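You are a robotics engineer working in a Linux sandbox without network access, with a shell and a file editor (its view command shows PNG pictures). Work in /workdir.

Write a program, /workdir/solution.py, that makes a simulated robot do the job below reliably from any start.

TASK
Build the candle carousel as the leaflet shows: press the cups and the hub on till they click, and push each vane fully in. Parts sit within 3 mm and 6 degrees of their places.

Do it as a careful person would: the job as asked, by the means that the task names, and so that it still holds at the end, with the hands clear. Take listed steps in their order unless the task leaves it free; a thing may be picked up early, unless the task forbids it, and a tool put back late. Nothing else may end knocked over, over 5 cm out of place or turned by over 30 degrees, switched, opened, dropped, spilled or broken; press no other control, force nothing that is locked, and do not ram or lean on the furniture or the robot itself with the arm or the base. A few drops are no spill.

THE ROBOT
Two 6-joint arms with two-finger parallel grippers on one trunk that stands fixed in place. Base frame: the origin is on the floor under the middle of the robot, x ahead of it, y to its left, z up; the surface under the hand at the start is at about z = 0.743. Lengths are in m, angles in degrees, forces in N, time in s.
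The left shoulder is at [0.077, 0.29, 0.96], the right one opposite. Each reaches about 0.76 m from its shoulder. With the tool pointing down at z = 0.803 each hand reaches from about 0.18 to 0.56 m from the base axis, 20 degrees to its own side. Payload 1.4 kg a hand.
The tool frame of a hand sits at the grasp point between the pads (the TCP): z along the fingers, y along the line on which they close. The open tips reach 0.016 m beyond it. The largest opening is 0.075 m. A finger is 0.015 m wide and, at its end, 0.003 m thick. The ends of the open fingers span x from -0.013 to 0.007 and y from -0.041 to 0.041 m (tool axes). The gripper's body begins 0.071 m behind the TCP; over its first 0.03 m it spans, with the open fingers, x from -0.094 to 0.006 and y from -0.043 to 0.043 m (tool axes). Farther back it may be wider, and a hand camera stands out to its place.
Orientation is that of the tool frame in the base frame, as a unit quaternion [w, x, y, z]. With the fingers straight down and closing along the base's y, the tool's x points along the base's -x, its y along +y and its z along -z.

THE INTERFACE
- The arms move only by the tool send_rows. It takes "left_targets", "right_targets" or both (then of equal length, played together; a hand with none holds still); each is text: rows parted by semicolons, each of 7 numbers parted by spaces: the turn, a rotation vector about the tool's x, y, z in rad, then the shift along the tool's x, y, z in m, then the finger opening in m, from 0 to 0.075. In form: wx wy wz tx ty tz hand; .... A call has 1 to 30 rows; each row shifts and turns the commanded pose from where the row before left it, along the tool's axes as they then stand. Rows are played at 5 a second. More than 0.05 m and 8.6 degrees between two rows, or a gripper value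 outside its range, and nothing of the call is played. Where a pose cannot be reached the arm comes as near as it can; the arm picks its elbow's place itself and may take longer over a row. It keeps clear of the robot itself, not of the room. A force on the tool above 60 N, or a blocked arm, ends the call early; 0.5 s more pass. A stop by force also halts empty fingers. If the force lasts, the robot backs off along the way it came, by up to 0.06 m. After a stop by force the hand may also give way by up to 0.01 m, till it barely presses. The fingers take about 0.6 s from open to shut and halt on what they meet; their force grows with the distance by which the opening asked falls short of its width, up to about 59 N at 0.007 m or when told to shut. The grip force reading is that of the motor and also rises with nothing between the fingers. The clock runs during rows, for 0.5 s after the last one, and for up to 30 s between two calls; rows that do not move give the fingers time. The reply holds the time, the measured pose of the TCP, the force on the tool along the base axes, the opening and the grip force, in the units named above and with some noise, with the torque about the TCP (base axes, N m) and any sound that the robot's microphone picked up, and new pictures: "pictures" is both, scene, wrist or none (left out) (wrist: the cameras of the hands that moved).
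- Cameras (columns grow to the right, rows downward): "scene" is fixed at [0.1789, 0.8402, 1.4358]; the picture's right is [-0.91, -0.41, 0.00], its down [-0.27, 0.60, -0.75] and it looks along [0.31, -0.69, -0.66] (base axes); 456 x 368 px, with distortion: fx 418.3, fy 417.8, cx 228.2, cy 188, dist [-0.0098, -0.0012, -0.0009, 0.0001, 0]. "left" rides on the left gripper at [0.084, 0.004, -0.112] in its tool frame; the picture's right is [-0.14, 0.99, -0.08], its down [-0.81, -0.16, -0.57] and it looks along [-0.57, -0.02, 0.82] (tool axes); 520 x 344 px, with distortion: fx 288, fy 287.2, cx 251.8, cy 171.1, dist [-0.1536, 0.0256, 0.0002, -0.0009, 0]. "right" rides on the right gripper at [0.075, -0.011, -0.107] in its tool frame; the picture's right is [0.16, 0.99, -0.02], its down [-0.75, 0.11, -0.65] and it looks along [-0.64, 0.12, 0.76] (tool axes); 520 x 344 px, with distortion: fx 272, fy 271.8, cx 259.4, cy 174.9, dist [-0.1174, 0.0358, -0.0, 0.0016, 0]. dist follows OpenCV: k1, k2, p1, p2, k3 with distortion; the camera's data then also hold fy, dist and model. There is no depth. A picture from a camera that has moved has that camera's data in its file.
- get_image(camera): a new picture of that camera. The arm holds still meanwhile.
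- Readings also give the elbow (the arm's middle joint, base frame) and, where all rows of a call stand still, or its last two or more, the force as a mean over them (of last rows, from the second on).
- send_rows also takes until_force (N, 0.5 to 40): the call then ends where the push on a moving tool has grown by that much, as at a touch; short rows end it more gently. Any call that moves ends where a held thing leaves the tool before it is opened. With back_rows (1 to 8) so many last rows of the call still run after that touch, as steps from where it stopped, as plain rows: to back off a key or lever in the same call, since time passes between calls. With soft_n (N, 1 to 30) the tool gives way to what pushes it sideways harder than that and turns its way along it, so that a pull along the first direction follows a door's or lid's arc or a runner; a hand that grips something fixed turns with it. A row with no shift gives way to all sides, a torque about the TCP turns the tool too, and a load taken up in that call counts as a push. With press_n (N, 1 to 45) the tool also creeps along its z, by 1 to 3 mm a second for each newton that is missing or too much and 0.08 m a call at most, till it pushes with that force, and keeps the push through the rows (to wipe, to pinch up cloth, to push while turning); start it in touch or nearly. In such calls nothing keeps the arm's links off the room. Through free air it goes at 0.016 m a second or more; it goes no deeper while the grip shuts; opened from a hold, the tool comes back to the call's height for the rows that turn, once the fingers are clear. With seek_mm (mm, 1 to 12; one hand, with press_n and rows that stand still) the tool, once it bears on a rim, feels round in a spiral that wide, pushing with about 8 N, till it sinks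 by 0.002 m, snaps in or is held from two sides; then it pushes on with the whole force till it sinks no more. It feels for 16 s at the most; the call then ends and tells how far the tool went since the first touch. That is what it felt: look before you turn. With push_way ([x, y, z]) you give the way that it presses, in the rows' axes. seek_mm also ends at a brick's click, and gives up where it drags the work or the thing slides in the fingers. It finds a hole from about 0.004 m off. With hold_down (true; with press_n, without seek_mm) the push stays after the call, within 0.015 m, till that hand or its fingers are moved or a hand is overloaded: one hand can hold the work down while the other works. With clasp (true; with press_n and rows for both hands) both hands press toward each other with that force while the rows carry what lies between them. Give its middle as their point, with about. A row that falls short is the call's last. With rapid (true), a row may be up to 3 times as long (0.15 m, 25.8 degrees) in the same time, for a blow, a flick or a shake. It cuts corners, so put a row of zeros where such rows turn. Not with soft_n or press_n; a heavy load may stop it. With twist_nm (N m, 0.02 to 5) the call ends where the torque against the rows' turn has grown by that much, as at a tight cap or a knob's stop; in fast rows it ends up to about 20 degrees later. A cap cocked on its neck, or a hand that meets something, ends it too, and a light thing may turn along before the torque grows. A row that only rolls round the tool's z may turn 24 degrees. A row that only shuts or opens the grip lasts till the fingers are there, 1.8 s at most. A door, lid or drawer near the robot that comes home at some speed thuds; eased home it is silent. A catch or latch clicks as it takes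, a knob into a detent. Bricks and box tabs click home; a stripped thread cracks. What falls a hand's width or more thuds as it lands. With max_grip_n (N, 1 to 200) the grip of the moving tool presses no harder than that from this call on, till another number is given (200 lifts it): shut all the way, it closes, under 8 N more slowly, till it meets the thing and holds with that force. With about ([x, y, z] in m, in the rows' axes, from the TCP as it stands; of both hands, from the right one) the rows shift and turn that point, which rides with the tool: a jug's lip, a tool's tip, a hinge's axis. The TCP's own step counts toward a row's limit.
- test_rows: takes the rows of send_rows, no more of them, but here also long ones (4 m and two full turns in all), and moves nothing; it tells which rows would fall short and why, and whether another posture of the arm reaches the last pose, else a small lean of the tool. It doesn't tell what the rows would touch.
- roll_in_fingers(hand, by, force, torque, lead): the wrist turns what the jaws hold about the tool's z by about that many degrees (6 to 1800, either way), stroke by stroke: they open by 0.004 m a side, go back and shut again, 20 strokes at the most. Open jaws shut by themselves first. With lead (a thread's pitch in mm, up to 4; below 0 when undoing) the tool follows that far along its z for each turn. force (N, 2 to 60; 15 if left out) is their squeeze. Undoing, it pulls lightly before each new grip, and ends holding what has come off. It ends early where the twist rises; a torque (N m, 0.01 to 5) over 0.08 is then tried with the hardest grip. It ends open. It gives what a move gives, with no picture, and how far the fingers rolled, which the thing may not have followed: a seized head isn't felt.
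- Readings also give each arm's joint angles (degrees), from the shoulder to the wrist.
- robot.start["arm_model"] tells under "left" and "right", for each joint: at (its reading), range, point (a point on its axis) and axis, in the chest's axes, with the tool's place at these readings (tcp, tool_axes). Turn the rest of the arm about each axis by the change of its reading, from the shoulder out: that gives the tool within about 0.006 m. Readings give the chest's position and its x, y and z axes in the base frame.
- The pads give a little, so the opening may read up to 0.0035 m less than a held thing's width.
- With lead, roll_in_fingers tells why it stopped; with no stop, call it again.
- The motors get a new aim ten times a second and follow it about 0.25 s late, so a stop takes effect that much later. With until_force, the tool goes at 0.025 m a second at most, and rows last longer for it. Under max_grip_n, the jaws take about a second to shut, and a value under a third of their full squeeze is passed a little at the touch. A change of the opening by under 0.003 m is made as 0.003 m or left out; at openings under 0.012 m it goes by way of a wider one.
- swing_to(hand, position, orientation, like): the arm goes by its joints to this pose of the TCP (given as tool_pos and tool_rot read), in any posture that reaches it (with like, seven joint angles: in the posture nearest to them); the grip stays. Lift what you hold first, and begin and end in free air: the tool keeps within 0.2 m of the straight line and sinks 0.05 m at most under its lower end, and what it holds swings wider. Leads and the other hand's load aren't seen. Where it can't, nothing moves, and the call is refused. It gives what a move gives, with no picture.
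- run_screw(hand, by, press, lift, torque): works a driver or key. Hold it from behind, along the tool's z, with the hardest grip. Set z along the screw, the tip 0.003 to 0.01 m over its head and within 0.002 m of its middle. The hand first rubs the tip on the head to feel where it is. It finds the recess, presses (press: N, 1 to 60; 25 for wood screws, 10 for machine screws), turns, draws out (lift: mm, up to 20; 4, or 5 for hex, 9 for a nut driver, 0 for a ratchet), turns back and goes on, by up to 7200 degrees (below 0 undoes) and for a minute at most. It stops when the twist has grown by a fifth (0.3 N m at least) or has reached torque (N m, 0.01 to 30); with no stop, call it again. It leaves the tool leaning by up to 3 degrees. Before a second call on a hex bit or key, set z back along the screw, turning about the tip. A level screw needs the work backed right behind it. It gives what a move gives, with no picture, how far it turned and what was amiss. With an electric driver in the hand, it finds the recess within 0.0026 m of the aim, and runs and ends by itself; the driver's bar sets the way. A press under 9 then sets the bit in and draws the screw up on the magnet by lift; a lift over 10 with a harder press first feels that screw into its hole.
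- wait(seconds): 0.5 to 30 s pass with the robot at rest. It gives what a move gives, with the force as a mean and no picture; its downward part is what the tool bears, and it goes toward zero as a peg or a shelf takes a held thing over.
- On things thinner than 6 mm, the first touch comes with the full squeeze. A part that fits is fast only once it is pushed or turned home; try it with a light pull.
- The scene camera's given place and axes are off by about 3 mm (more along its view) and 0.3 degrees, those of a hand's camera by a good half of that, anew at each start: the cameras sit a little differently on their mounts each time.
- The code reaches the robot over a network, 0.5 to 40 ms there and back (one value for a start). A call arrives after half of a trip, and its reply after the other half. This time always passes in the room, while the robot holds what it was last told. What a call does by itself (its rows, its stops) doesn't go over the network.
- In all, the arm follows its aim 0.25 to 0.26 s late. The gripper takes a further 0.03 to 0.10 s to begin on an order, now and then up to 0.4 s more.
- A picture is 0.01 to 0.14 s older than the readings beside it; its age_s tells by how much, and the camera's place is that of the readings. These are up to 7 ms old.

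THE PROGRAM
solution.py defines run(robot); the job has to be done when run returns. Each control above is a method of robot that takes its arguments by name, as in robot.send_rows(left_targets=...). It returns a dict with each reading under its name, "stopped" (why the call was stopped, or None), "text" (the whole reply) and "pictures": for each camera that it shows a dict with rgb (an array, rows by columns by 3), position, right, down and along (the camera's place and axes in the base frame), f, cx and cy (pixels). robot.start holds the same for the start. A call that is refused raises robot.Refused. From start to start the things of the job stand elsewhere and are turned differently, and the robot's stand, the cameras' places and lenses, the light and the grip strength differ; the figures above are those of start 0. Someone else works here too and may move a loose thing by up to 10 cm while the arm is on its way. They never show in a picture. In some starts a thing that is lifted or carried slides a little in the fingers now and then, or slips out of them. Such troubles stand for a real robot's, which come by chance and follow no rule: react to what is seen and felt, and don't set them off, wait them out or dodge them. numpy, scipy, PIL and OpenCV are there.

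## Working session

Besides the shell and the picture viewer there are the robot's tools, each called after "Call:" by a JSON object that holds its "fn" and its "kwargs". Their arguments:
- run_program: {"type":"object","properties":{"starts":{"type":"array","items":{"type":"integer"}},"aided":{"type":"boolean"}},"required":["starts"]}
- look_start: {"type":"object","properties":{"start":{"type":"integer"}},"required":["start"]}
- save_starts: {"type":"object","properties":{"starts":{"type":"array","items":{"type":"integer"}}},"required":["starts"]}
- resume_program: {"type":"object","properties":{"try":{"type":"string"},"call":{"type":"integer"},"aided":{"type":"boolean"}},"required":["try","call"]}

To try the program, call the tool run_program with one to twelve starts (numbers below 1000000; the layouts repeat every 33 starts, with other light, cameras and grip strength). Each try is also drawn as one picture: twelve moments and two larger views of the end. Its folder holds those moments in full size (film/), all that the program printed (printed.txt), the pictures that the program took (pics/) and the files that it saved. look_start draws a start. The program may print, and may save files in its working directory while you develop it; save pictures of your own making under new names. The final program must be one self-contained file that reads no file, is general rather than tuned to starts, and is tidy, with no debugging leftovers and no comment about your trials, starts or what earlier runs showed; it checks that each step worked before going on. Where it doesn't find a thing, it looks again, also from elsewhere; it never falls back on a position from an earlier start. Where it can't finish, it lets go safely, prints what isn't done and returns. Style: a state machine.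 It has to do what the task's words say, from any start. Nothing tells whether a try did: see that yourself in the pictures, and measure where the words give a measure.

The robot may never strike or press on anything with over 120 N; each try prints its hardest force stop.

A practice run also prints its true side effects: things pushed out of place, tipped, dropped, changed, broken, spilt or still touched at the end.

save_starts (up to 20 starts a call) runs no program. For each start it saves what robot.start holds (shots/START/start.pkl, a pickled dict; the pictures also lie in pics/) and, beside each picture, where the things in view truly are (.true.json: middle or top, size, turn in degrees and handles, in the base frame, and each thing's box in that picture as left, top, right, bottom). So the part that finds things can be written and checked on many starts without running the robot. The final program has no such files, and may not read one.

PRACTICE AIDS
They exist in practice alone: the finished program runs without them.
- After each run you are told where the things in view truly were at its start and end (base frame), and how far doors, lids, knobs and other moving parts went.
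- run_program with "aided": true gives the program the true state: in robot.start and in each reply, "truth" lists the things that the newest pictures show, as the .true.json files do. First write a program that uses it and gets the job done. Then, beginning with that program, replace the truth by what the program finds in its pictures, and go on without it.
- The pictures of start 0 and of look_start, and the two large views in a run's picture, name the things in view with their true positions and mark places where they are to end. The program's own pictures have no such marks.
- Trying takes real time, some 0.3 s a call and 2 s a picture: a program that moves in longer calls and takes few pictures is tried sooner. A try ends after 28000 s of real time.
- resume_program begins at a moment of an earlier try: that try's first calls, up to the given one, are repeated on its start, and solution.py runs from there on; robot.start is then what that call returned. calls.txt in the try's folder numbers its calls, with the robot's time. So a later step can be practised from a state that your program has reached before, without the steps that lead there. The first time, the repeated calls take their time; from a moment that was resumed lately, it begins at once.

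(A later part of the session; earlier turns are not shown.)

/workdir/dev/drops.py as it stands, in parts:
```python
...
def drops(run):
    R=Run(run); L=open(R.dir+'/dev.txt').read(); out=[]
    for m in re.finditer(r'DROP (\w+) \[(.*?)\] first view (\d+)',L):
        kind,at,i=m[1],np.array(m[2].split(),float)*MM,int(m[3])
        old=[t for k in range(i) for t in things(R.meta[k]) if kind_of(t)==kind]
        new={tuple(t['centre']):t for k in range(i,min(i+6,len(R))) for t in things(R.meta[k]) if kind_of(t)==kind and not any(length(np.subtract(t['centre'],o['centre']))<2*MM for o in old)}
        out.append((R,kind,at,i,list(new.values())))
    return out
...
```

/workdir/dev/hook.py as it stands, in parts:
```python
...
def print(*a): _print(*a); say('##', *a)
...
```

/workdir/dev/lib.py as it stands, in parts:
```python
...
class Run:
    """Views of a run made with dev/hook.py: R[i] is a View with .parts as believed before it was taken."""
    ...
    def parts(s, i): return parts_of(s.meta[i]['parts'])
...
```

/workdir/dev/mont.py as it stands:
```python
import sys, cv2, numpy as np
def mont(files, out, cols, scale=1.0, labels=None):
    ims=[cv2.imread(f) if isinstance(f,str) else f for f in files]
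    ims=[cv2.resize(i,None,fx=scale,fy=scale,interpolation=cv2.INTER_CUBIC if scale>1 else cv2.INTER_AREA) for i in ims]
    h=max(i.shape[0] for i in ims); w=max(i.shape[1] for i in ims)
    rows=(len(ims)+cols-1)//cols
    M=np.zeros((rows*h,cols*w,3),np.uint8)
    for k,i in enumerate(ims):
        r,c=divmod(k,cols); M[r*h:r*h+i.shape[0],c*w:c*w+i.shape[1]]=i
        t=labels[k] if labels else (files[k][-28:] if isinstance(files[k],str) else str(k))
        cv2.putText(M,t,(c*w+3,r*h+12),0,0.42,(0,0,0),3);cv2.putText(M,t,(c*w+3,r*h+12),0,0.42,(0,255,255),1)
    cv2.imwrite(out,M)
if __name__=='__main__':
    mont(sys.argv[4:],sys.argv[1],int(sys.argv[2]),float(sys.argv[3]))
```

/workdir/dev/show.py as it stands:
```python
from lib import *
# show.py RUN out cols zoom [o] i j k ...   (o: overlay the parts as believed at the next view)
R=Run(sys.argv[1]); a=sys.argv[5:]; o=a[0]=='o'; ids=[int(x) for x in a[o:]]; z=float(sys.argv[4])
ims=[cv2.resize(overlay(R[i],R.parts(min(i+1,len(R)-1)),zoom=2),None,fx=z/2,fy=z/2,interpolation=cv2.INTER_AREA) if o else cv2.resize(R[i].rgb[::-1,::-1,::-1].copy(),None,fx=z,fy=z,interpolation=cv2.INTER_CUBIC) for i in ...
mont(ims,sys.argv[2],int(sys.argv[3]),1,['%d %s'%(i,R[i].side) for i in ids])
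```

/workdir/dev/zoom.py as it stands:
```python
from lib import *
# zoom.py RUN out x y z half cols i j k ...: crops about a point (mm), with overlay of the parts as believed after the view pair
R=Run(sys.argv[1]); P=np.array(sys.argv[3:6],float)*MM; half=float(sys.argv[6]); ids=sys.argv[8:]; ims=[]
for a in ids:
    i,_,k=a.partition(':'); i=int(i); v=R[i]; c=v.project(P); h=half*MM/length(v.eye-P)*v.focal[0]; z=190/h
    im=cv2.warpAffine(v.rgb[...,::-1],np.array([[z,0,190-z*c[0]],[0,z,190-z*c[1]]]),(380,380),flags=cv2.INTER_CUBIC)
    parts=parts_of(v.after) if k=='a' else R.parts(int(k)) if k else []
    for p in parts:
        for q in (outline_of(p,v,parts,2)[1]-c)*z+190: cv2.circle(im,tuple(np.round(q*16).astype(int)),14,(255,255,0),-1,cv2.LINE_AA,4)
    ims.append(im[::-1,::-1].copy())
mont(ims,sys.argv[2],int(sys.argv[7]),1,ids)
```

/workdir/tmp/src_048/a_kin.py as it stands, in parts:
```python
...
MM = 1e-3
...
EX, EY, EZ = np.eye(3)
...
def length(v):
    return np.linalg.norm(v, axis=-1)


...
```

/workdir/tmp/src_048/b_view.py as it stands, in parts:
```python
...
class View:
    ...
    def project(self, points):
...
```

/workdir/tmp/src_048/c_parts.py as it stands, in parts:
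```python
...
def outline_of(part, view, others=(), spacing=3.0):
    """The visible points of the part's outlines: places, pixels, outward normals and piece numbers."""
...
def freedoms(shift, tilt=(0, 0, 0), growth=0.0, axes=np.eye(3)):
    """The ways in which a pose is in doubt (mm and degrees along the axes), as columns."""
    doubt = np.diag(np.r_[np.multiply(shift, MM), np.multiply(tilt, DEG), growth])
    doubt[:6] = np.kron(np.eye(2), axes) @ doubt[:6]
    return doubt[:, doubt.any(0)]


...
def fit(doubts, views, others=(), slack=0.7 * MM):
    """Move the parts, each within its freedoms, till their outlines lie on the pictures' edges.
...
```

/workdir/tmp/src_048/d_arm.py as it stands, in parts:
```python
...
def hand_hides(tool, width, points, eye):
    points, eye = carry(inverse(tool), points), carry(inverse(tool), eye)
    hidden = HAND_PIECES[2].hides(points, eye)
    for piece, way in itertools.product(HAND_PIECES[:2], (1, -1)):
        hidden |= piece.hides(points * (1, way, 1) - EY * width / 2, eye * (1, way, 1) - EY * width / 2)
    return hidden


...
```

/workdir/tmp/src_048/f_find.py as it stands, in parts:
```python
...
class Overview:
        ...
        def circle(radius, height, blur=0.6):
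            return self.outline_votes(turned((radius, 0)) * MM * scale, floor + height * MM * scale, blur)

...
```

View /workdir/tmp/a.png

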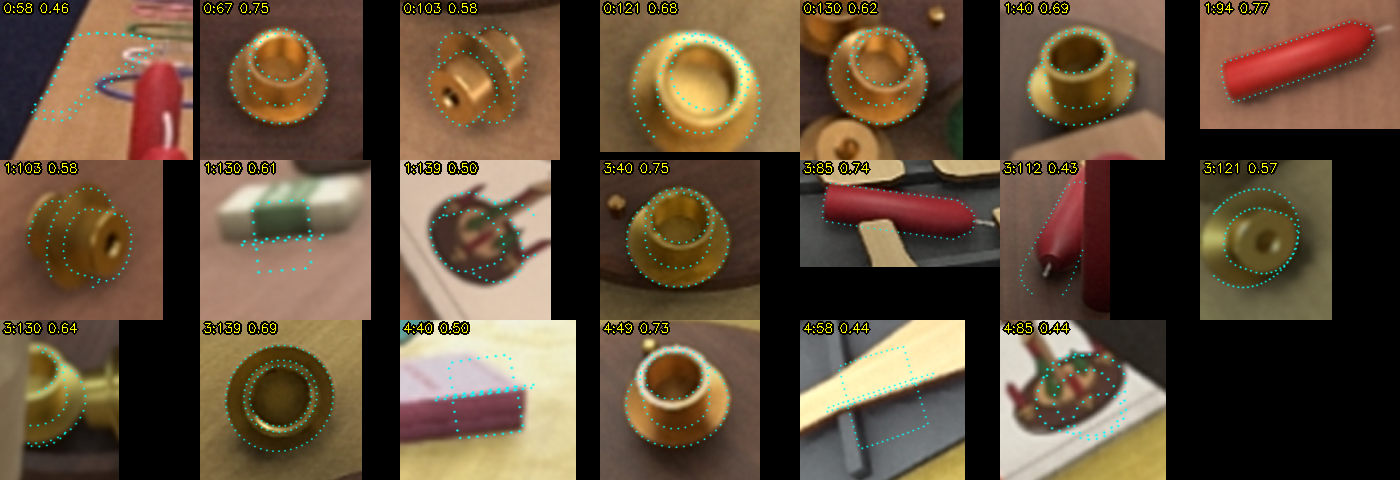

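```bash
cd /workdir/dev && sed -i "s/    cv2.imwrite(out,M)/    cv2.imwrite(out if '.' in out else '\/workdir\/tmp\/%s.png'%out,M)/" mont.py && python show.py 048_start105 a 3 1 84 92 93 94 95 96 && python zoom.py 048_start105 b 330 -87 775 35 4 92:94 93:94 94:95 94 92 93 95 96
```

```text
(no output)
```

View /workdir/tmp/a.png

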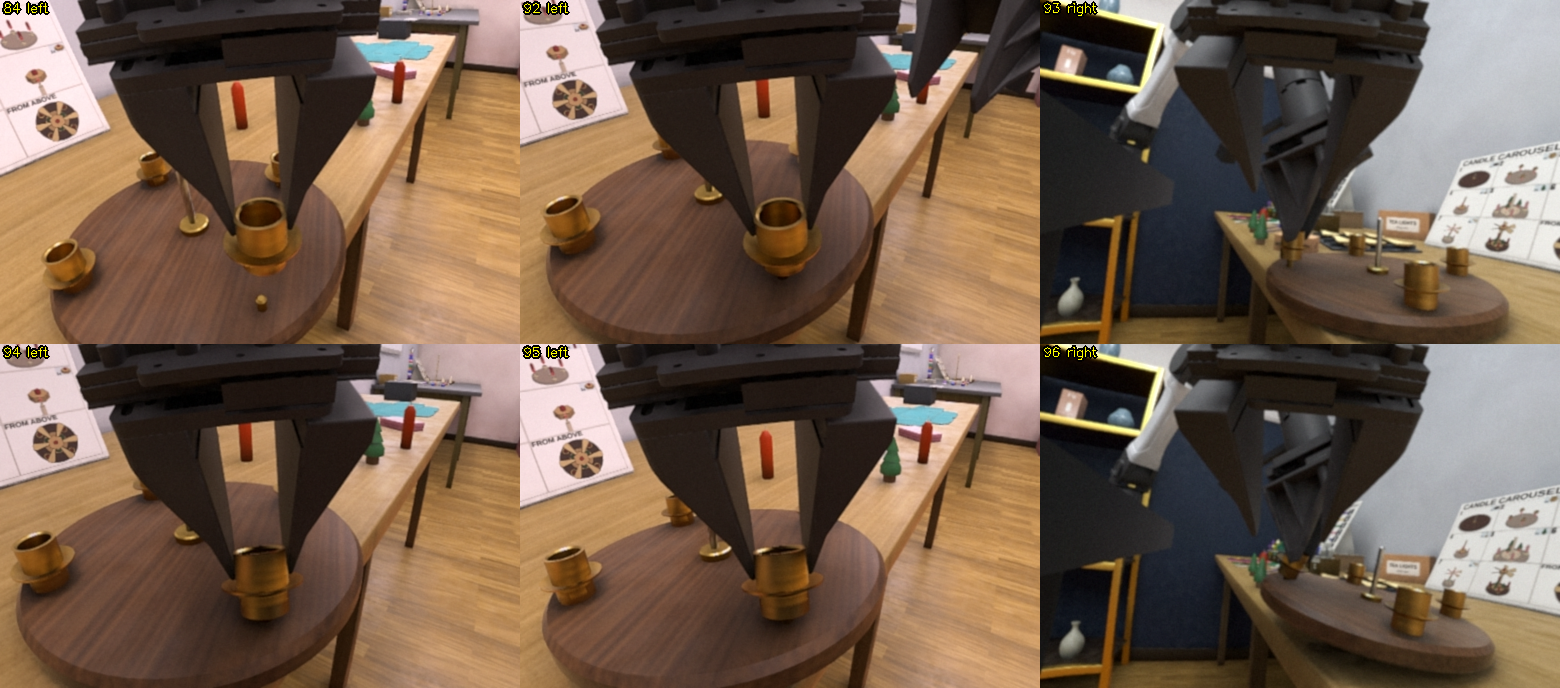

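View /workdir/tmp/b.png

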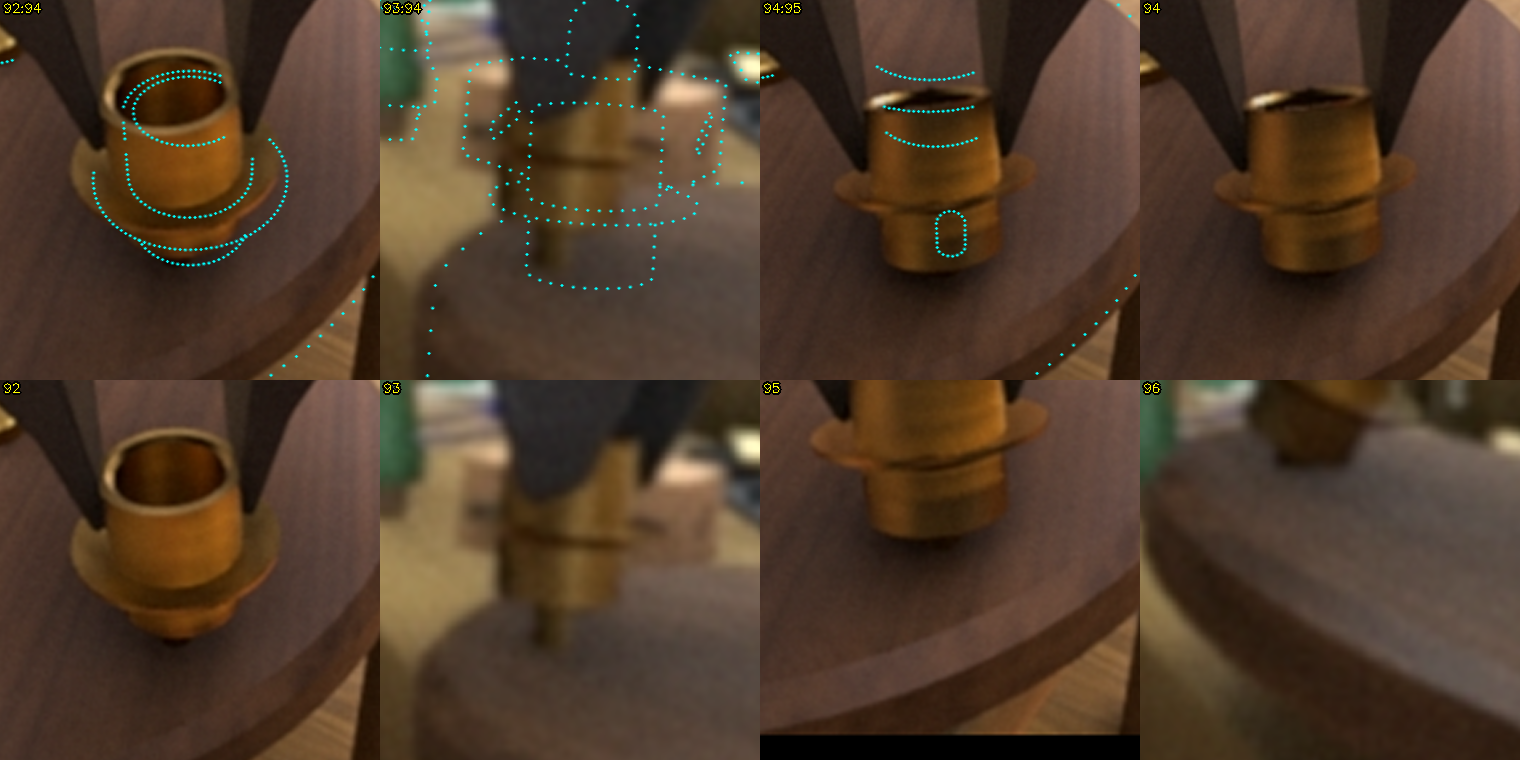

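```bash
cd /workdir/dev && cat >> lib.py <<'EOF'
class OtherHand:
    def __init__(s, views): s.views = views
    def hides(s, points, eye):
        v = min(s.views, key=lambda v: length(v.eye - eye)); return hand_hides(*v.other, points, eye)
def crop(v, P, half, parts=(), others=(), size=380, camera=None):
    if camera is not None: v = copy.copy(v); v.camera = camera
    c = v.project(P); h = half * MM / length(v.eye - P) * v.focal[0]; z = size / 2 / h
    im = cv2.warpAffine(v.rgb[..., ::-1], np.array([[z, 0, size / 2 - z * c[0]], [0, z, size / 2 - z * c[1]]]), (size, size), flags=cv2.INTER_CUBIC)
    for p in parts:
        for q in (outline_of(p, v, [*parts, *others], 2)[1] - c) * z + size / 2: cv2.circle(im, tuple(np.round(q * 16).astype(int)), 14, (255, 255, 0), -1, cv2.LINE_AA, 4)
    return im[::-1, ::-1].copy()
def fit_views(*a, **k):
    """fit, also giving the views with their adjusted cameras"""
    made = []; old = copy.copy
    def spy(x): y = old(x); made.append(y); return y
    copy.copy = spy
    try: return fit(*a, **k), made
    finally: copy.copy = old
EOF
cat > _q.py <<'EOF'
from lib import *
R=Run('048_start105'); ims=[]
for i in (86,88,90,92):
    P=R.parts(i); V=[R[i],R[i+1]]; foot=P[0]; cup=[p for p in P if p.kind=='cup' and not p.seat][0]; H=OtherHand(V); seat=[s for s in foot.seats if s.kind=='cup' and not s.part][0]
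    s,W=fit_views({foot:freedoms((1.5,1.5,1),(0,0,1.5)),cup:freedoms([1.5]*3,[1.5]*3)},V,P+[H],1.5*MM)
    print(s,(cup.place-seat.mouth)*1000,[(w.eye-v.eye)*1000 for v,w in zip(V,W)],[length(v.eye-seat.mouth) for v in V],foot.scale,foot.place)
    ims+=[crop(w,seat.mouth+.008*EZ,30,[foot,cup],P+[H]) for w in W]
print([ (t['name'],t['centre'],t['size'],t['yaw']) for t in R[92].truth if 'foot' in t['name'] or 'cup' in t['name']])
mont(ims,'a',4,1,[str(i) for i in range(86,94)])
EOF
OMP_NUM_THREADS=1 python _q.py
```

```text
[np.float64(0.6466944395161938), np.float64(0.5904029850732804)] [-1.56 -3.62 12.25] [array([-1.84, -1.7 , -0.02]), array([ 2.42,  3.1 , -0.27])] [np.float64(0.16015330903755934), np.float64(0.26336257972345806)] 1.0023980109318422 [ 0.41 -0.12  0.74]
[np.float64(0.6071694087479432), np.float64(0.595462906110314)] [-0.24  1.34  4.47] [array([-2.36, -1.56,  0.99]), array([2.08, 2.15, 0.07])] [np.float64(0.15632090217198047), np.float64(0.26239473282365844)] 1.0023980109318422 [ 0.41 -0.12  0.74]
[np.float64(0.5756435127970142), np.float64(0.5733625115598083)] [-0.09  1.77  4.42] [array([-2.37, -1.34,  0.8 ]), array([1.76, 1.53, 0.09])] [np.float64(0.1562193920208182), np.float64(0.26107650212514066)] 1.0023980109318422 [ 0.41 -0.12  0.74]
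[np.float64(0.6008966533251263), np.float64(0.5943270657648572)] [0.04 0.42 2.8 ] [array([-2.05, -1.63,  0.65]), array([2.1 , 1.71, 0.05])] [np.float64(0.15463544959917877), np.float64(0.2613340676196713)] 1.0023980109318422 [ 0.41 -0.12  0.74]
[('carousel foot', [0.415, -0.12, 0.777], [0.227, 0.227, 0.075], -67.0), ('candle cup', [0.331, -0.088, 0.781], [0.036, 0.036, 0.028], -70.0)]
```

View /workdir/tmp/a.png

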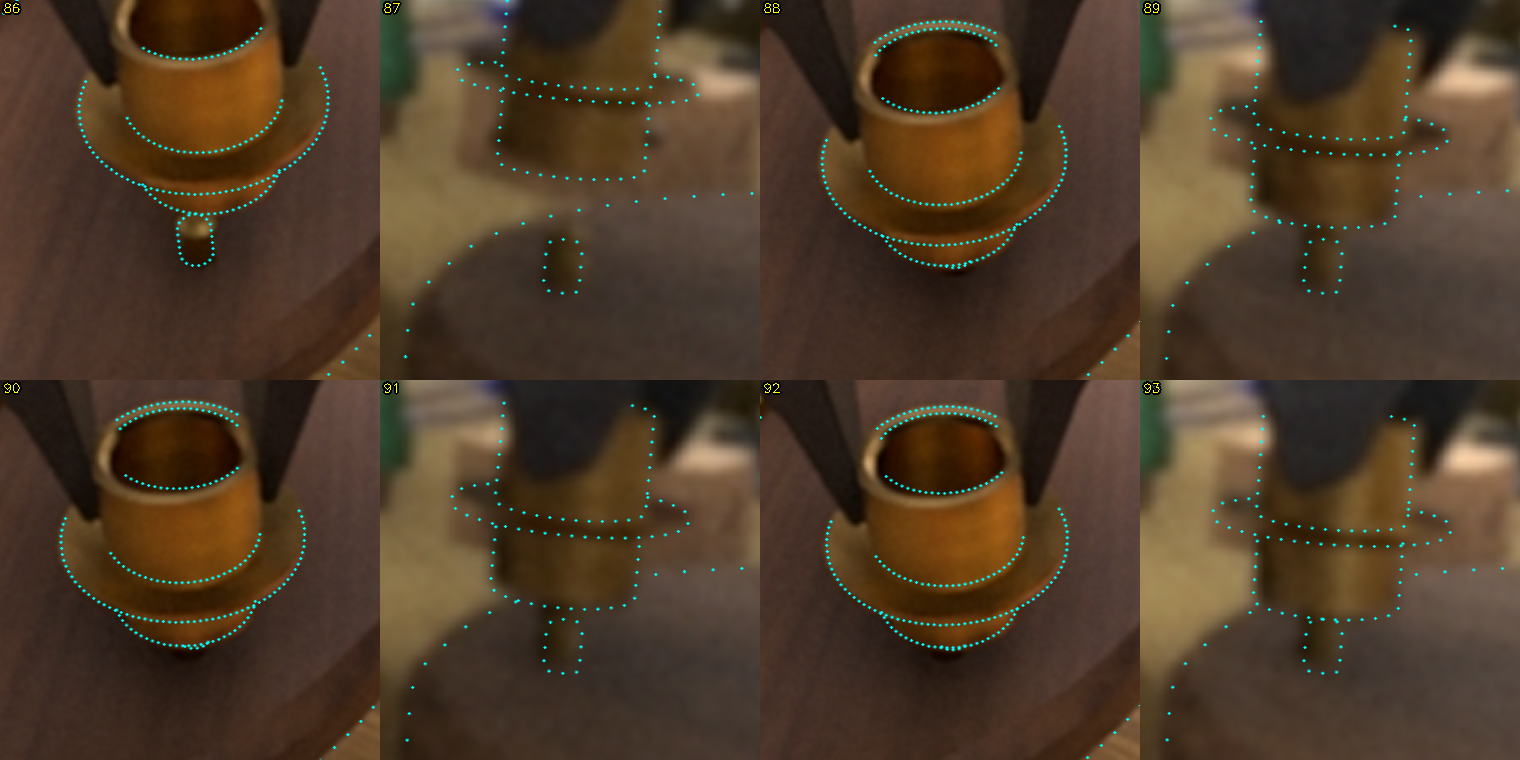

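```bash
cd /workdir && cat > dev/pp.py <<'EOF'
import sys,re,glob
# press summary: pp.py KIND RUNS...
for run in sys.argv[2:]:
    cur=None
    for l in open(run+'/dev.txt'):
        if 'JOB' in l: w=l.split('JOB')[1].split(); kind=w[2]; side=w[1][0]; pitch=w[-3]
        if 'seen rel' in l: seen=l.split('rel')[1].strip()
        if l.startswith('  insert ') and kind==sys.argv[1]: cur=[run[-8:].split('t')[-1],side,pitch,l.split()[2],re.sub(' +',' ',l.split('rel')[1].split(']')[0])+']']; last={}
        elif cur and 'push' in l: w=l.split(); last[w[1]]=w[4]
        elif cur and 'heard' in l: last['snap']=''
        elif cur and (l.startswith('  press') or l.startswith('## Setb')): print(*cur,*['%s:%s'%x for x in last.items()],re.sub(' +',' ',l.split('rel')[-1].split(']')[0])[:60].strip()); cur=None
EOF
python dev/pp.py cup runs/048_*; python dev/pp.py hub runs/048_* runs/036_*
```

```text
100 r 21 c195  [0.1 0.6 5.2] 5:3.6 12:-1.6 snap: [-0.3 0.9 -0.8
100 r 21 c250  [-0.1 -0.3 7. ] 5:5.4 12:-0.2 snap: [-0.5 0.5 1.
100 r 21 c312  [0.4 0.4 7.4] 5:5.3 snap: 12:1.0 [ 0.6 -0.3 2.3
100 r 29 c380  [-0.3 0.9 7. ] 5:4.0 snap: 12:-1.5 [-0.4 0.9 0.4
101 r 21 c188  [ 0.6 -0.2 6.2] 5:5.6 12:2.4 snap: 20:-1.9 [-0. 0.1 0.3
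101 r 29 c282  [-0.4 -0.7 6.1] 5:5.2 12:-0.8 snap: [-0.1 -1. 0.9
101 r 13 c393  [1. 1.3 8.9] 5:4.7 12:-2.3 snap: [-0.1 0.4 0.2
101 r 21 c465  [1.8 1. 8. ] 5:6.8 12:5.3 20:3.4 28:0.0 35:-6.8 42:-8.4 44:-8.6 48:-9.3 45:-9.2 54:-9.1 [-2.6 3.2 4.8
101 r 21 c538  [ 1.3 -0.3 7. ] 5:6.1 12:4.3 20:1.9 28:-1.2 35:-8.1 42:-9.8 ## Setback in 'press': stopped in row 3 (right hand): the fo
101 r 21 c614  [-0.1 -0.1 2.2] 5:-3.7 12:-4.9 20:-7.1 28:-10.1 35:-16.4 42:-18.1 46:-18.9 48:-19.4 54:-19.3 [-0.1 -4.1 -3.1
101 r 13 c869  [0.9 0.7 5.7] 5:3.3 12:-2.9 snap: [ 0.9 1.8 -0.
102 r 21 c126  [ 0.8 -0.7 7.4] 5:7.3 12:5.3 20:3.1 28:0.5 35:-7.9 snap: [-0.2 -1.3 -1.1
102 r 21 c203  [0.4 0. 8. ] 5:7.2 12:4.6 20:2.1 28:-1.4 35:-12.3 snap: [-1.8 0.8 -2.4
102 r 21 c286  [1.5 1.3 7.5] 5:7.5 12:6.9 20:6.1 28:2.7 35:-2.0 42:-2.5 ## Setback in 'press': stopped in row 10 (right hand): the a
102 r 21 c341  [-0. -0.6 8.7] 5:6.4 12:4.0 20:1.7 28:-5.5 snap: 35:-11.6 [-1.1 -1.1 -1.8
102 l 37 c406  [ 0.2 -0.5 8.5] 5:7.1 12:4.2 20:0.1 28:-8.5 35:-15.4 snap: [ 0.4 0.2 -0.4
103 l 29 c239  [ 0.3 -0.1 8.3] 5:7.0 12:3.7 snap: 20:-1.5 [-0.2 -0.9 0.5
103 r 21 c292  [ 0.5 -0.3 8.9] 5:8.1 12:5.8 20:2.4 28:-1.4 35:-7.5 snap: 42:-12.2 [-0.5 0.8 0.2
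103 r 21 c359  [-0.4 1.2 8. ] 5:6.2 12:2.6 20:-0.3 28:-8.3 snap: [-0.9 1.5 -1.4
103 r 21 c417  [0.7 0. 8.9] 5:6.7 12:2.2 20:-1.5 snap: 28:-11.2 [ 0.3 0. -2.4
104 l 29 c243  [ 0.7 -0.6 7.5] 5:6.3 12:3.8 20:0.9 28:-2.6 35:-11.1 snap: [ 0. 1.6 -0.9
104 l 29 c309  [0.8 0.1 7.4] 5:6.3 12:4.0 20:0.6 28:-6.2 snap: [ 0.6 1.6 -0.1
104 r 13 c374  [ 1.3 1. 10.5] 5:5.3 12:2.8 20:-0.8 snap: 28:-7.1 [-0.8 0.8 0.1
104 l 37 c437  [0.9 0.8 5.9] 5:4.0 12:0.5 20:-1.9 28:-7.5 35:-17.2 snap: [ 1.5 1.6 -1.7
105 r 21 c213  [0.9 0.2 7.4] 5:5.2 12:1.5 20:-2.7 snap: 28:-8.8 [0.6 0.3 0.1
105 r 21 c276  [0.3 0. 5.9] 5:5.0 12:2.0 20:-4.5 snap: [-0.2 0.6 0.8
105 r 29 c335  [0.4 0.4 5.5] 5:5.1 12:2.7 20:-0.2 28:-6.0 snap: [ 0.3 -0.6 0.2
105 l 21 c408  [ 0.4 -0.8 9.7] 5:8.8 12:7.3 20:5.7 28:2.5 35:-6.9 42:-13.7 45:-14.2 48:-14.4 54:-14.3 [ 3.3 -4.1 0.6
106 l 21 c185  [ 1.2 -0.3 8.9] 5:8.4 12:7.8 20:6.9 28:1.2 35:0.9 42:0.4 ## Setback in 'press': stopped in row 3 (left hand): the arm
106 l 21 c246  [ 0.9 -0.8 7.1] 5:5.8 12:4.4 20:3.1 28:-0.1 35:-8.8 snap: [ 0.8 0.7 -1.6
106 r 21 c339  [0.2 0.2 8. ] 5:7.2 12:5.1 20:3.2 28:-1.6 35:-10.8 snap: [-0.2 0.2 0.2
106 r 13 c401  [0. 0.3 6.9] 5:6.2 12:4.6 20:3.6 28:0.9 35:-7.0 snap: [-1.3 0.8 -0.8
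106 r 25 c453  [-0.3 -0.9 10.6] 5:9.9 12:8.6 20:7.5 28:6.4 35:5.2 42:1.2 48:-0.1 ## Setback in 'press': stopped in row 3 (right hand): the ar
106 r 25 c497  [ 0.3 1. 10. ] 5:8.4 12:6.1 20:3.5 28:-1.7 snap: [0.4 2.1 3.2
99 l 21 c154  [0. 0.2 6.8] 5:5.5 12:2.7 snap: 20:-1.8 [-0.2 0.5 -0.2
99 r 21 c213  [ 0. -0.1 7.4] 5:5.9 12:3.6 snap: 20:-1.2 [0. 0.1 0.9
99 r 13 c268  [-0.6 -0.5 7.1] 5:6.1 12:3.1 snap: 20:-1.2 [-1.1 0.3 0.4
99 l 52 c329  [-0.3 -0.4 7.4] 5:5.2 12:2.1 20:-1.6 snap: 28:-8.0 [-0.3 -0.7 0.2
100 l 29 c879  [ 0.1 -0.5 3.3] snap: 5:-1.4 [ 0.1 -0.5 -0.6
101 r 37 c1395  [-0.4 -0. 2.9] 5:0.3 12:-1.7 20:-3.5 28:-10.9 35:-13.1 snap: [ 0. 0.4 -0.5
101 r 29 c1597  [ 0.3 -1.1 32.3] 5:33.7 12:31.8 20:29.5 28:22.1 35:20.5 41:19.1 42:18.9 48:19.1 54:18.9 [-1.2 0.9 33.6
101 r 29 c1659  [-0.2 -1.6 29.6] 5:30.6 12:28.9 20:26.8 28:19.3 35:17.7 42:16.1 48:15.8 54:16.0 [-3.8 1.4 30.8
101 r 29 c1714  [ 1.2 -1.6 30. ] 5:30.8 12:29.1 20:27.1 28:19.2 35:18.0 42:16.5 44:-84.0 48:-86.3 54:-89.4 [-153.4 -2.5 -86.5
102 r 37 c965  [0.8 0.4 1.6] 5:-1.0 snap: [ 1.1 0.1 -0.1
103 l 29 c1092  [ 0.4 -0.9 2.7] 5:2.4 snap: 12:0.5 [ 0.3 -0.1 1.8
104 l 21 c1001  [ 0.7 -0.5 1.2] 5:-0.1 12:-1.5 20:-4.0 snap: [-0.2 -1.3 -0.7
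106 r 29 c1017  [0.9 0.7 0.5] 5:-0.6 snap: 12:-2.6 [ 0.5 -0.1 -1.
99 l 29 c873  [ 0.6 -0.2 0.3] 5:-0.9 snap: 12:-3.1 [ 1.3 0. -1.1
68 r 37 c917  [-0.2 -0.2 1.1] 5:-1.9 snap: [ 1. 0.4 -0.8
71 l 29 c1009  [ 0.9 -0.4 1.4] 5:-0.0 12:-2.2 snap: 20:-5.0 [-0.4 -0.2 -0.2
80 r 29 c1100  [-0.4 0.2 1.2] 5:-0.2 12:-1.7 20:-3.6 28:-10.9 35:-12.2 snap: 42:-14.4 [-0.1 -0.6 -0.6
86 r 37 c889  [ 0.4 0.1 12.4] 5:2.3 snap: 12:0.4 [-2.6 1.1 2.1
91 r 21 c912  [0.4 0.7 0.1] 5:-1.5 snap: 12:-3.2 [ 0.5 1.2 -1.
98 r 29 c871  [0.6 0.4 3.7] 5:1.9 12:0.1 20:-2.6 snap: [-0.4 0.1 1.6
```

```bash
cd /workdir && for s in 101 103; do grep -B14 -A3 "hub did not stay" runs/048_start$s/dev.txt | cut -c1-170; done; grep -v "check_hold\|fit confirm" runs/048_start103/dev.txt | awk '/JOB carry right spindle/,/A spindle is fitted/' | cut -c1-170
```

```text
      push 28 0.0 left -8.5 [-0.5  0.8 23.8]
      push 28 0.3 left -10.1 [ 1.5  0.5 25.5]
      push 28 0.0 left -10.6 [-0.5  0.7 25.7]
      push 28 0.0 left -10.6 [ 0.3  0.5 25.2]
      push 28 0.3 left -10.6 [-1.4  0.6 23.2]
      push 28 0.0 left -10.9 [-2.5  0.4 22.5]
      push 35 0.0 left -12.4 [ 1.2  0.8 30.4]
   !! 2006.6 {'heard': 'snap'}
      push 35 0.3 left -13.0 [-1.   0.1 28.9]
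      push 35 0.0 left -13.1 [ 0.2  0.5 30.5]
  press t2010 c1416 rel [ 0.   0.4 -0.5] [-0.1  0.3 -0.4]
  release t2014 c1418 
      fit measure [295] spindle 0.00 [0. 0. 0.] [-0.  0.  0.] hub 0.92 [-0.4 -1.1  0.6] [ 0.2  0.3 -0.4]
    seen rel [-0.4 -1.1  0.6] [ 0.2  0.3 -0.4]
## Setback in 'inspect': the hub did not stay in its place
  recover t2017 c1423 
  search t2074 c1445 parts 19
  survey t2228 c1539 parts 20
    seen rel [-0.8  0.6 21.1] [0.1 0.2 0.1]
      fit measure [240, 241] spindle 0.76 [-0.1  0.  -0.4] [ 0.  -0.  -0.2] hub 0.91 [ 0.2 -0.1  0. ] [ 0.1 -0.1  0. ]
    seen rel [ 0.1 -0.1 18.6] [0.1 0.  0.4]
  align t1277 c1086 rel [ 0.2  0.2 17.5] [ 0.1 -0.1  0.1]
  insert t1282 c1092 rel [ 0.4 -0.9  2.7] [-0.4 -0.4 -0.1]
      push 5 0.0 left 2.2 [-1.3  1.9  3.1]
      push 5 0.1 left 1.9 [-0.7  1.3  3.9]
      push 5 0.0 left 2.4 [0.5 0.5 4.1]
   !! 1290.7 {'heard': 'snap'}
      push 12 0.0 left 0.5 [-1.2  1.2  8.8]
  press t1293 c1099 rel [ 0.3 -0.1  1.8] [0.2 0.3 0.3]
  release t1296 c1101 
      fit measure [242] spindle 0.00 [0. 0. 0.] [-0. -0.  0.] hub 0.89 [0.4 0.2 1.2] [-0.7 -1.   0.1]
    seen rel [0.4 0.2 1.2] [-0.7 -1.   0.1]
## Setback in 'inspect': the hub did not stay in its place
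  recover t1301 c1106 
  search t1357 c1127 parts 19
  survey t1526 c1224 parts 20
choose t798 c662 JOB carry right spindle [607.8 -98.5 749.7] -> [389.5  43.5 774.4] pitch 37 cost 0.1
  approach t819 c677 miss [1.  0.5 0.1]
  grasp t821 c678 width 17.9 of 19.0
  lift t824 c680 
  carry t830 c683 hold [-0.2  0.1 -1.1] [ 0.2 -1.   0. ]
      fit sight [156, 157] foot 0.62 [ 2.7 -2.2 -0.6] [ 0.   0.  -0.2]
  sight t837 c688 rel [-11.9  -5.7  77.3] [-1.7  1.6  0.7]
      fit measure [158, 159] foot 0.63 [ 0.2  0.7 -0.1] [-0.  -0.  -0.1] spindle 0.85 [-0.3 -0.7 -0.2] [-0.2  0.3 -0.4]
    seen rel [-5.3 -6.1 58.5] [-1.   1.3 -0.3]
      fit measure [160, 161] foot 0.63 [-0.2  0.2  0.1] [-0.   0.  -0.1] spindle 0.84 [-0.1  0.5 -0.1] [ 0.2 -0.   0.1]
    seen rel [ 0.1 -0.6 56.6] [0.1 0.  0.3]
  align t848 c706 rel [-1.7 -2.8 54.8] [-0.4  0.3  0. ]
  insert t852 c710 rel [ 1.  -0.2 52.5] [ 0.1 -0.2  0. ]
      push 4 0.0 left 51.5 [-1.8 -2.1  1.1]
      push 4 0.1 left 51.4 [1.7 0.7 5.4]
      push 4 0.0 left 51.1 [-1.4 -1.2  2.7]
      push 7 0.0 left 50.6 [-0.8 -0.8  5.6]
      push 7 0.1 left 50.3 [-1.4 -2.5  5.7]
      push 7 0.0 left 50.4 [-0.1  0.1  7.9]
  press t863 c718 rel [-0.3 -0.1 52.3] [0.  0.1 0.1]
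## The spindle did not go home; trying again.
  back_out t867 c719 
      fit sight [162, 163] foot 0.50 [ 2.8 -3.2 -1.9] [-0.   0.   0.1]
  sight t874 c724 rel [-2.   2.4 87.6] [-0.   0.  -0.1]
      fit measure [164, 165] foot 0.46 [-0.4  2.3  0.7] [-0.   0.  -0.1] spindle 0.87 [ 0.1 -0.6 -0.8] [ 0.1 -0.1 -0. ]
    seen rel [-1.2 -3.6 63.5] [-0.1  0.3  0.1]
      fit measure [166, 167] foot 0.44 [-0.1  0.7  0.1] [-0. -0. -0.] spindle 0.86 [-0.1  0.6  0.4] [ 0.2 -0.   0.2]
    seen rel [ 0.4 -1.9 58.9] [ 0.1 -0.   0.1]
  align t884 c741 rel [-0.   0.4 56.4] [0.1 0.  0.1]
  insert t886 c744 rel [ 0.1 -0.1 53.5] [ 0.1 -0.  -0.1]
      push 4 0.0 left 52.3 [-1.5 -1.5  1.1]
      push 4 0.1 left 52.2 [1.1 0.6 5.3]
      push 4 0.0 left 52.1 [-0.2 -1.1  2.7]
      push 7 0.0 left 51.4 [0.  0.1 5.7]
      push 7 0.1 left 51.0 [-4.1 -3.8  4.8]
      push 7 0.0 left 51.2 [-0.4 -0.7  6.9]
  press t897 c752 rel [-1.   0.1 53.2] [0.  0.3 0.1]
## The spindle did not go home; trying again.
  back_out t901 c753 
      fit sight [168, 169] foot 0.58 [-1.   0.3  0.4] [-0.  -0.  -0.3]
  sight t911 c758 rel [-1.7  0.4 85. ] [0.  0.2 0.6]
      fit measure [170, 171] foot 0.62 [-0.6  0.1  0.7] [ 0.  -0.  -0.2] spindle 0.80 [ 0.1 -0.1 -0.8] [-0.1 -0.1 -0.1]
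    seen rel [-0.5 -1.  62.8] [-0.3  0.2  0.1]
      fit measure [172, 173] foot 0.59 [-0.6  0.1  0.5] [0.  0.  0.1] spindle 0.81 [-0.6 -0.1  0.2] [-0.1  0.1  0.1]
    seen rel [-0.3 -2.1 56.6] [-0.5  0.4 -0.1]
  align t920 c773 rel [-0.7 -1.9 54.8] [-0.3  0.2  0. ]
  insert t924 c777 rel [ 1.4 -0.5 52. ] [ 0.  -0.1 -0. ]
      push 4 0.0 left 50.4 [-2.5 -2.6  1.1]
      push 4 0.1 left 50.1 [-3.7 -3.8 -0.1]
      push 4 0.0 left 50.6 [-0.8 -1.9  3.5]
      push 7 0.0 left 49.9 [1.8 1.3 7.1]
      push 7 0.1 left 49.6 [-3.4 -4.2  3.2]
      push 7 0.0 left 49.8 [-0.6  0.9  5.4]
  press t935 c785 rel [ 0.5 -0.1 51.7] [ 0.1 -0.1  0. ]
## The spindle did not go home; trying again.
  back_out t939 c786 
      fit sight [174, 175] foot 0.61 [ 0.3  4.8 -0.3] [ 0.  -0.   0.4]
  sight t950 c792 rel [-0.  -7.2 84.3] [ 0.2 -0.1 -0.8]
      fit measure [176, 177] foot 0.56 [-0.1 -2.6  0.1] [-0.   0.   0.2] spindle 0.82 [-0.1  1.5 -0.2] [0.3 0.1 0.1]
    seen rel [ 0.9  1.6 64.6] [ 0.  -0.1 -0.1]
      fit measure [178, 179] foot 0.59 [-0.1 -1.5  0.2] [ 0.  -0.   0.2] spindle 0.82 [ 0.1 -0.  -0.3] [-0.  -0.1 -0. ]
    seen rel [-0.5 -0.  56.5] [-0.2  0.2 -0.2]
      fit measure [180, 181] foot 0.58 [-0.2 -0.5  0. ] [-0.  -0.   0.2] spindle 0.82 [ 0.3 -0.4  0.2] [-0.  -0.1  0.1]
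    seen rel [ 0.9 -0.9 56.9] [-0.1  0.2  0.1]
  align t962 c813 rel [-1.2 -2.3 55.5] [-0.2  0.3 -0. ]
  insert t973 c822 rel [ 0.8  1.2 22.4] [ 0.5 -0.3 -0. ]
      push 4 0.0 left 20.9 [-1.6 -1.4  0.6]
      push 4 0.1 left 19.3 [1.7 1.  4.4]
      push 4 0.0 left 18.9 [ 0.2 -0.7  3. ]
      push 7 0.0 left 17.3 [-0.   1.2  4.3]
      push 7 0.1 left 4.3 [0.9 2.1 1.7]
      push 7 0.0 left -2.3 [2.4 2.7 5.4]
  press t984 c830 rel [-5.2 -3.  -0.9] [-1.1  0.7  0.6]
  release t987 c832 
      fit measure [182, 183] foot 0.63 [ 1.4 -0.6 -0.1] [-0.  -0.  -0.2] spindle 0.87 [-0.5  0.5 -0.3] [-0.6 -1.   0.7]
    seen rel [-1.9  1.2 -0.2] [-0.6 -1.   0.9]
## A spindle is fitted.
```

```bash
cd /workdir && grep -v "check_hold\|fit confirm" runs/048_start100/dev.txt | awk '/A hub is fitted/,/ZZZ/' | grep -v "follow_creep\|  lift\|  release" | cut -c1-190 | head -150
```

```text
## A hub is fitted.
  inspect t1041 c887 
choose t1041 c887 JOB carry left vane [493.1 316.2 759.4] -> [397.4   9.5 971.4] pitch 16 cost 0.3
  approach t1055 c898 miss [ 0.3  0.7 -0.1]
  grasp t1059 c900 width 43.1 of 43.5
  carry t1069 c905 hold [-3.1  0.8 -3.5] [-0.3 -1.   0.8]
      turn hub 0.1
      fit sight [205, 206] hub 0.92 [ 0.3 -0.2  0.4] [0.  0.  0.1]
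  sight t1074 c910 rel [51.7 -1.7  2.9] [ 0.4 -0.7 -0. ]
      fit measure [207, 208] hub 0.91 [-0.7 -0.2 -0. ] [-0.   0.   0.1] vane 0.62 [ 1.1 -0.7  0.8] [-0.  -0.7 -0. ]
    seen rel [29.3 -0.4 -0.4] [-0.2  0.3 -0.3]
      fit measure [209, 210] hub 0.87 [ 0.2 -0.3 -0.1] [-0.  -0.  -0.1] vane 0.60 [ 0.2 -0.3 -0. ] [-0.1  0.  -0.3]
    seen rel [24.6  1.6  0.6] [ 0.1  0.1 -0.2]
  align t1086 c929 rel [23.5 -1.  -0.1] [-0.1 -0.1  0.2]
      true vanes t1088  177:17.6
      true vanes t1089  177:17.6
      fit measure [211, 212] hub 0.86 [ 3.4 -0.6  0.5] [ 0.   0.  -0.3] vane 0.61 [0.2 0.1 0. ] [-0.  -0.4  0.2]
    seen rel [20.  -0.6 -0.3] [0.2 0.3 0.5]
  insert_vane t1089 c934 rel [20.  -0.6 -0.3] [0.2 0.3 0.5]
## The vane did not go home; trying again.
  back_out t1093 c935 
      turn hub 0.0
      fit sight [213, 214] hub 0.91 [-0.4  0.1  0.7] [-0.   0.   0.2]
  sight t1096 c940 rel [49.1 -0.2  1.5] [ 0.7 -0.3  0.9]
      fit measure [215, 216] hub 0.93 [-0.1 -0.1 -0.3] [0.  0.  0.1] vane 0.58 [ 0.3 -0.3  1.1] [ 0.  -0.4 -0.1]
    seen rel [32.9 -0.1  1. ] [-0.   0.2 -0.1]
      fit measure [217, 218] hub 0.92 [ 0.7  0.1 -0.1] [-0.  -0.  -0.1] vane 0.57 [-0.2 -0.3 -0.2] [ 0.1 -0.  -0. ]
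    seen rel [26.7 -0.9 -0.5] [0.  0.  0.3]
  align t1106 c956 rel [22.6 -0.   0.9] [-0.   0.1  0.1]
      true vanes t1109  177:17.6
      true vanes t1109  177:17.6
      fit measure [219, 220] hub 0.88 [ 3.5 -0.8  0.4] [ 0. -0.  0.] vane 0.53 [ 0.6 -0.2  0.2] [-0.3 -0.5  0.1]
    seen rel [19.5 -0.3 -0.1] [ 0.4  0.2 -0.5]
  insert_vane t1109 c961 rel [19.5 -0.3 -0.1] [ 0.4  0.2 -0.5]
## The vane did not go home; trying again.
  back_out t1113 c962 
      turn hub -0.2
      fit sight [221, 222] hub 0.95 [-0.6  0.1  0.2] [-0.  -0.   0.3]
  sight t1117 c967 rel [51.4 -0.6 -0.3] [ 0.1 -1.  -0.5]
      fit measure [223, 224] hub 0.92 [ 0.   0.2 -0.2] [0.  0.  0.1] vane 0.65 [ 0.5 -0.7  0.1] [ 0.1 -0.2 -0. ]
    seen rel [32.  -0.6 -1.1] [-0.3  0.1 -0.2]
      fit measure [225, 226] hub 0.94 [ 0.3 -0.2 -0.2] [ 0.  -0.  -0.1] vane 0.66 [0.  0.  0.1] [-0. -0.  0.]
    seen rel [25.9  1.3 -0.6] [ 0.2 -0.   0.1]
  align t1128 c984 rel [23.1 -0.1  0.4] [-0.   0.1  0.1]
      true vanes t1130  178:17.5
      true vanes t1131  178:17.5
      fit measure [227, 228] hub 0.90 [ 3.1 -0.7  0.1] [ 0.  -0.   1.6] vane 0.64 [-0.2 -0.8  0.1] [-0.5 -0.7 -0.3]
    seen rel [19.3  0.8 -0. ] [ 0.5 -1.  -2. ]
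  insert_vane t1131 c989 rel [19.3  0.8 -0. ] [ 0.5 -1.  -2. ]
## The vane did not go home; trying again.
  back_out t1135 c990 
      turn hub 0.1
      fit sight [229, 230] hub 0.94 [-0.6  0.2  0.6] [-0.  -0.   0.1]
  sight t1140 c995 rel [49.3  2.2 -0.4] [ 0.7 -2.  -1.8]
      fit measure [231, 232] hub 0.90 [-0.1 -0.1 -0.1] [-0. -0. -0.] vane 0.69 [0.  0.2 0.8] [ 0.4 -0.   0.2]
    seen rel [32.2 -0.2 -0.7] [-0.5 -0.3  0.2]
      fit measure [233, 234] hub 0.91 [ 0.7  0.1 -0.1] [ 0. -0.  0.] vane 0.71 [-0.4 -0.2 -0.1] [-0.1 -0.1  0. ]
    seen rel [25.9  0.1  0.1] [-0.  0.  0.]
  align t1147 c1008 rel [23.3  0.1  0.7] [-0.   0.1 -0.1]
      true vanes t1150  179:13.5
      true vanes t1151  179:13.5
      fit measure [235, 236] hub 0.84 [ 0.4  0.  -0. ] [0.  0.  0.1] vane 0.71 [ 0.3 -0.5 -0.1] [-0.2  0.  -0.4]
    seen rel [14.   0.  -0.1] [ 0.1 -0.3 -0.3]
      true vanes t1154  179:-0.5
      true vanes t1155  179:-0.5
      fit measure [237, 238] hub 0.82 [ 2.9 -0.9  0.5] [-0.   0.  -0.1] vane 0.76 [-0.1 -0.   0.5] [-0.1 -0.2  0.1]
    seen rel [ 2.2  0.3 -0.3] [ 0.  -0.1 -0.1]
  insert_vane t1156 c1019 rel [2.4 0.1 0.1] [ 0.1  0.  -0. ]
      true vanes t1160  178:1.5
      true vanes t1161  178:1.5
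      fit measure [239, 240] hub 0.88 [-2.1  0.6  0.1] [ 0.  0. -0.] vane 0.74 [-3.7  0.6  0.1] [ 0.3 -1.6 -0.5]
    seen rel [1.6 0.  0. ] [-0.3  1.1 -1.3]
## A vane is fitted.
  inspect t1161 c1025 
choose t1161 c1025 JOB carry left vane [560.4 319.5 759.4] -> [407.8  -5.5 972.9] pitch 0 cost 0.8
      true vanes t1171  178:1.5
      true vanes t1177  178:1.5
      true vanes t1179  178:1.5
  approach t1182 c1039 miss [-0.4 -0.5 -0.4]
  grasp t1186 c1041 width 43.1 of 43.5
      true vanes t1190  178:1.5
  carry t1198 c1047 hold [-0.9  0.9 -3.7] [-1.  -3.3  0.2]
      true vanes t1198  178:1.5
      true vanes t1204  178:1.5
      turn hub 0.0
      fit sight [245, 246] hub 0.86 [-0.4 -0.2  0. ] [-0.  -0.   0.2]
  sight t1204 c1052 rel [53.5  3.2 -2.6] [ 1.  -3.1 -1. ]
      true vanes t1206  178:1.5
      true vanes t1207  178:1.5
      fit measure [247, 248] hub 0.87 [ 0.2  0.  -0.1] [ 0.  -0.  -0.2] vane 0.58 [-0.3  0.1  0.7] [ 0.4 -0.2  0.2]
    seen rel [32.6  1.   0.9] [-0.1  0.6  0. ]
      true vanes t1209  178:1.5
      true vanes t1210  178:1.5
      fit measure [249, 250] hub 0.83 [ 0.1  0.1 -0. ] [ 0.  -0.  -0.3] vane 0.59 [-0.1  0.1 -0.2] [-0.3  0.1  0. ]
    seen rel [25.2  0.1 -0.2] [-0.3  0.   0.6]
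  align t1212 c1067 rel [23.1 -0.1 -0.1] [-0. -0. -0.]
      true vanes t1215  -121:18.8 178:0.5
      true vanes t1216  -121:18.8 178:0.5
      fit measure [251, 252] hub 0.70 [2.1 2.5 0.3] [ 0. -0.  1.] vane 0.58 [-0.3 -0.4  0. ] [ 0.2  0.2 -0.2]
    seen rel [20.9 -0.7 -0. ] [-0.3 -1.  -1.2]
  insert_vane t1216 c1072 rel [20.9 -0.7 -0. ] [-0.3 -1.  -1.2]
## The vane did not go home; trying again.
  back_out t1220 c1073 
      true vanes t1220  179:1.5
      true vanes t1223  179:1.5
      turn hub -0.8
      fit sight [253, 254] hub 0.79 [-0.2 -0.1  0.2] [0.  0.  0.1]
  sight t1223 c1078 rel [50.  -0.2 -0.9] [ 0.2 -0.9 -0.6]
      true vanes t1227  179:1.5
      true vanes t1228  179:1.5
      fit measure [255, 256] hub 0.82 [-0.5 -0.4 -0. ] [ 0.  -0.   0.1] vane 0.58 [0.4 0.6 0.5] [-0.1 -0.4  0.2]
    seen rel [31.7  1.7  0.9] [ 0.6  0.2 -0. ]
      true vanes t1230  179:1.5
      true vanes t1230  179:1.5
      fit measure [257, 258] hub 0.83 [ 0.6  0.4 -0.1] [-0.   0.  -0.2] vane 0.59 [-0.5 -0.1  0.2] [-0.  -0.1  0.1]
    seen rel [26.3 -1.2  0.2] [0.  0.2 0.3]
      true vanes t1232  179:1.5
      true vanes t1233  179:1.5
      fit measure [259, 260] hub 0.76 [-0.4 -0.2  0.2] [-0.   0.  -0.3] vane 0.57 [ 0.5 -0.3 -0.3] [-0.1  0.4 -0.4]
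    seen rel [23.8  0.4 -0.2] [-0.3  0.   0.2]
  align t1236 c1101 rel [23.6  0.4 -0.2] [ 0.1 -0.  -0. ]
      true vanes t1239  -121:13.9 179:1.5
      true vanes t1240  -121:13.9 179:1.5
      fit measure [261, 262] hub 0.64 [0.2 0.1 0.1] [-0.   0.   0.2] vane 0.53 [ 0.4 -0.4  0.2] [ 0.2  0.1 -0.5]
    seen rel [13.9  0.5 -0.5] [-0.1 -0.2 -0.6]
      true vanes t1244  -121:-0.5 178:0.5
      true vanes t1244  -121:-0.5 178:0.5
      fit measure [263, 264] hub 0.69 [1.4 2.2 0.4] [-0.   0.   0.4] vane 0.59 [-1.5 -1.9 -0.2] [-2.7  0.2 -1. ]
    seen rel [ 3.5  0.4 -0.5] [ 1.3 -3.1 -0. ]
  insert_vane t1246 c1112 rel [ 8.   1.  -1.4] [ 0.4 -0.8  0.3]
      true vanes t1250  -120:0.3 180:1.5
      true vanes t1251  -120:0.3 180:1.5
      fit measure [265, 266] hub 0.76 [-0.7 -0.6  0.2] [-0. -0.  1.] vane 0.66 [-0.6 -4.6 -2. ] [-1.7  0.1 -1.8]
    seen rel [ 3.4  0.2 -2.7] [ 0.8 -2.9 -1.4]
## A vane is fitted.
  inspect t1251 c1118 
choose t1251 c1118 JOB rake left vane [628.1 322.7 759.2] -> [499.2 319.  759.2] pitch 35 cost 0.6
      true vanes t1267  -120:0.3 180:1.5
      true vanes t1270  -120:0.3 180:1.5
      true vanes t1272  -120:0.3 180:1.5
  approach t1275 c1132 miss [ 0.8  0.4 -0.1]
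  rake t1282 c1134 
      true vanes t1285  -120:0.3 180:1.5
      true vanes t1293  -120:0.3 180:1.5
  review t1293 c1140 
choose t1293 c1140 JOB slide left hub [415.   10.2 958.6] -> [415.   10.2 958.6] turn 30 pitch 29 cost 0.0
      true vanes t1300  -120:0.3 180:1.5
      true vanes t1302  -120:0.3 180:1.5
  approach t1305 c1150 miss [-0.1  0.2  0.1]
  grasp t1308 c1151 width 21.9 of 22.0
```

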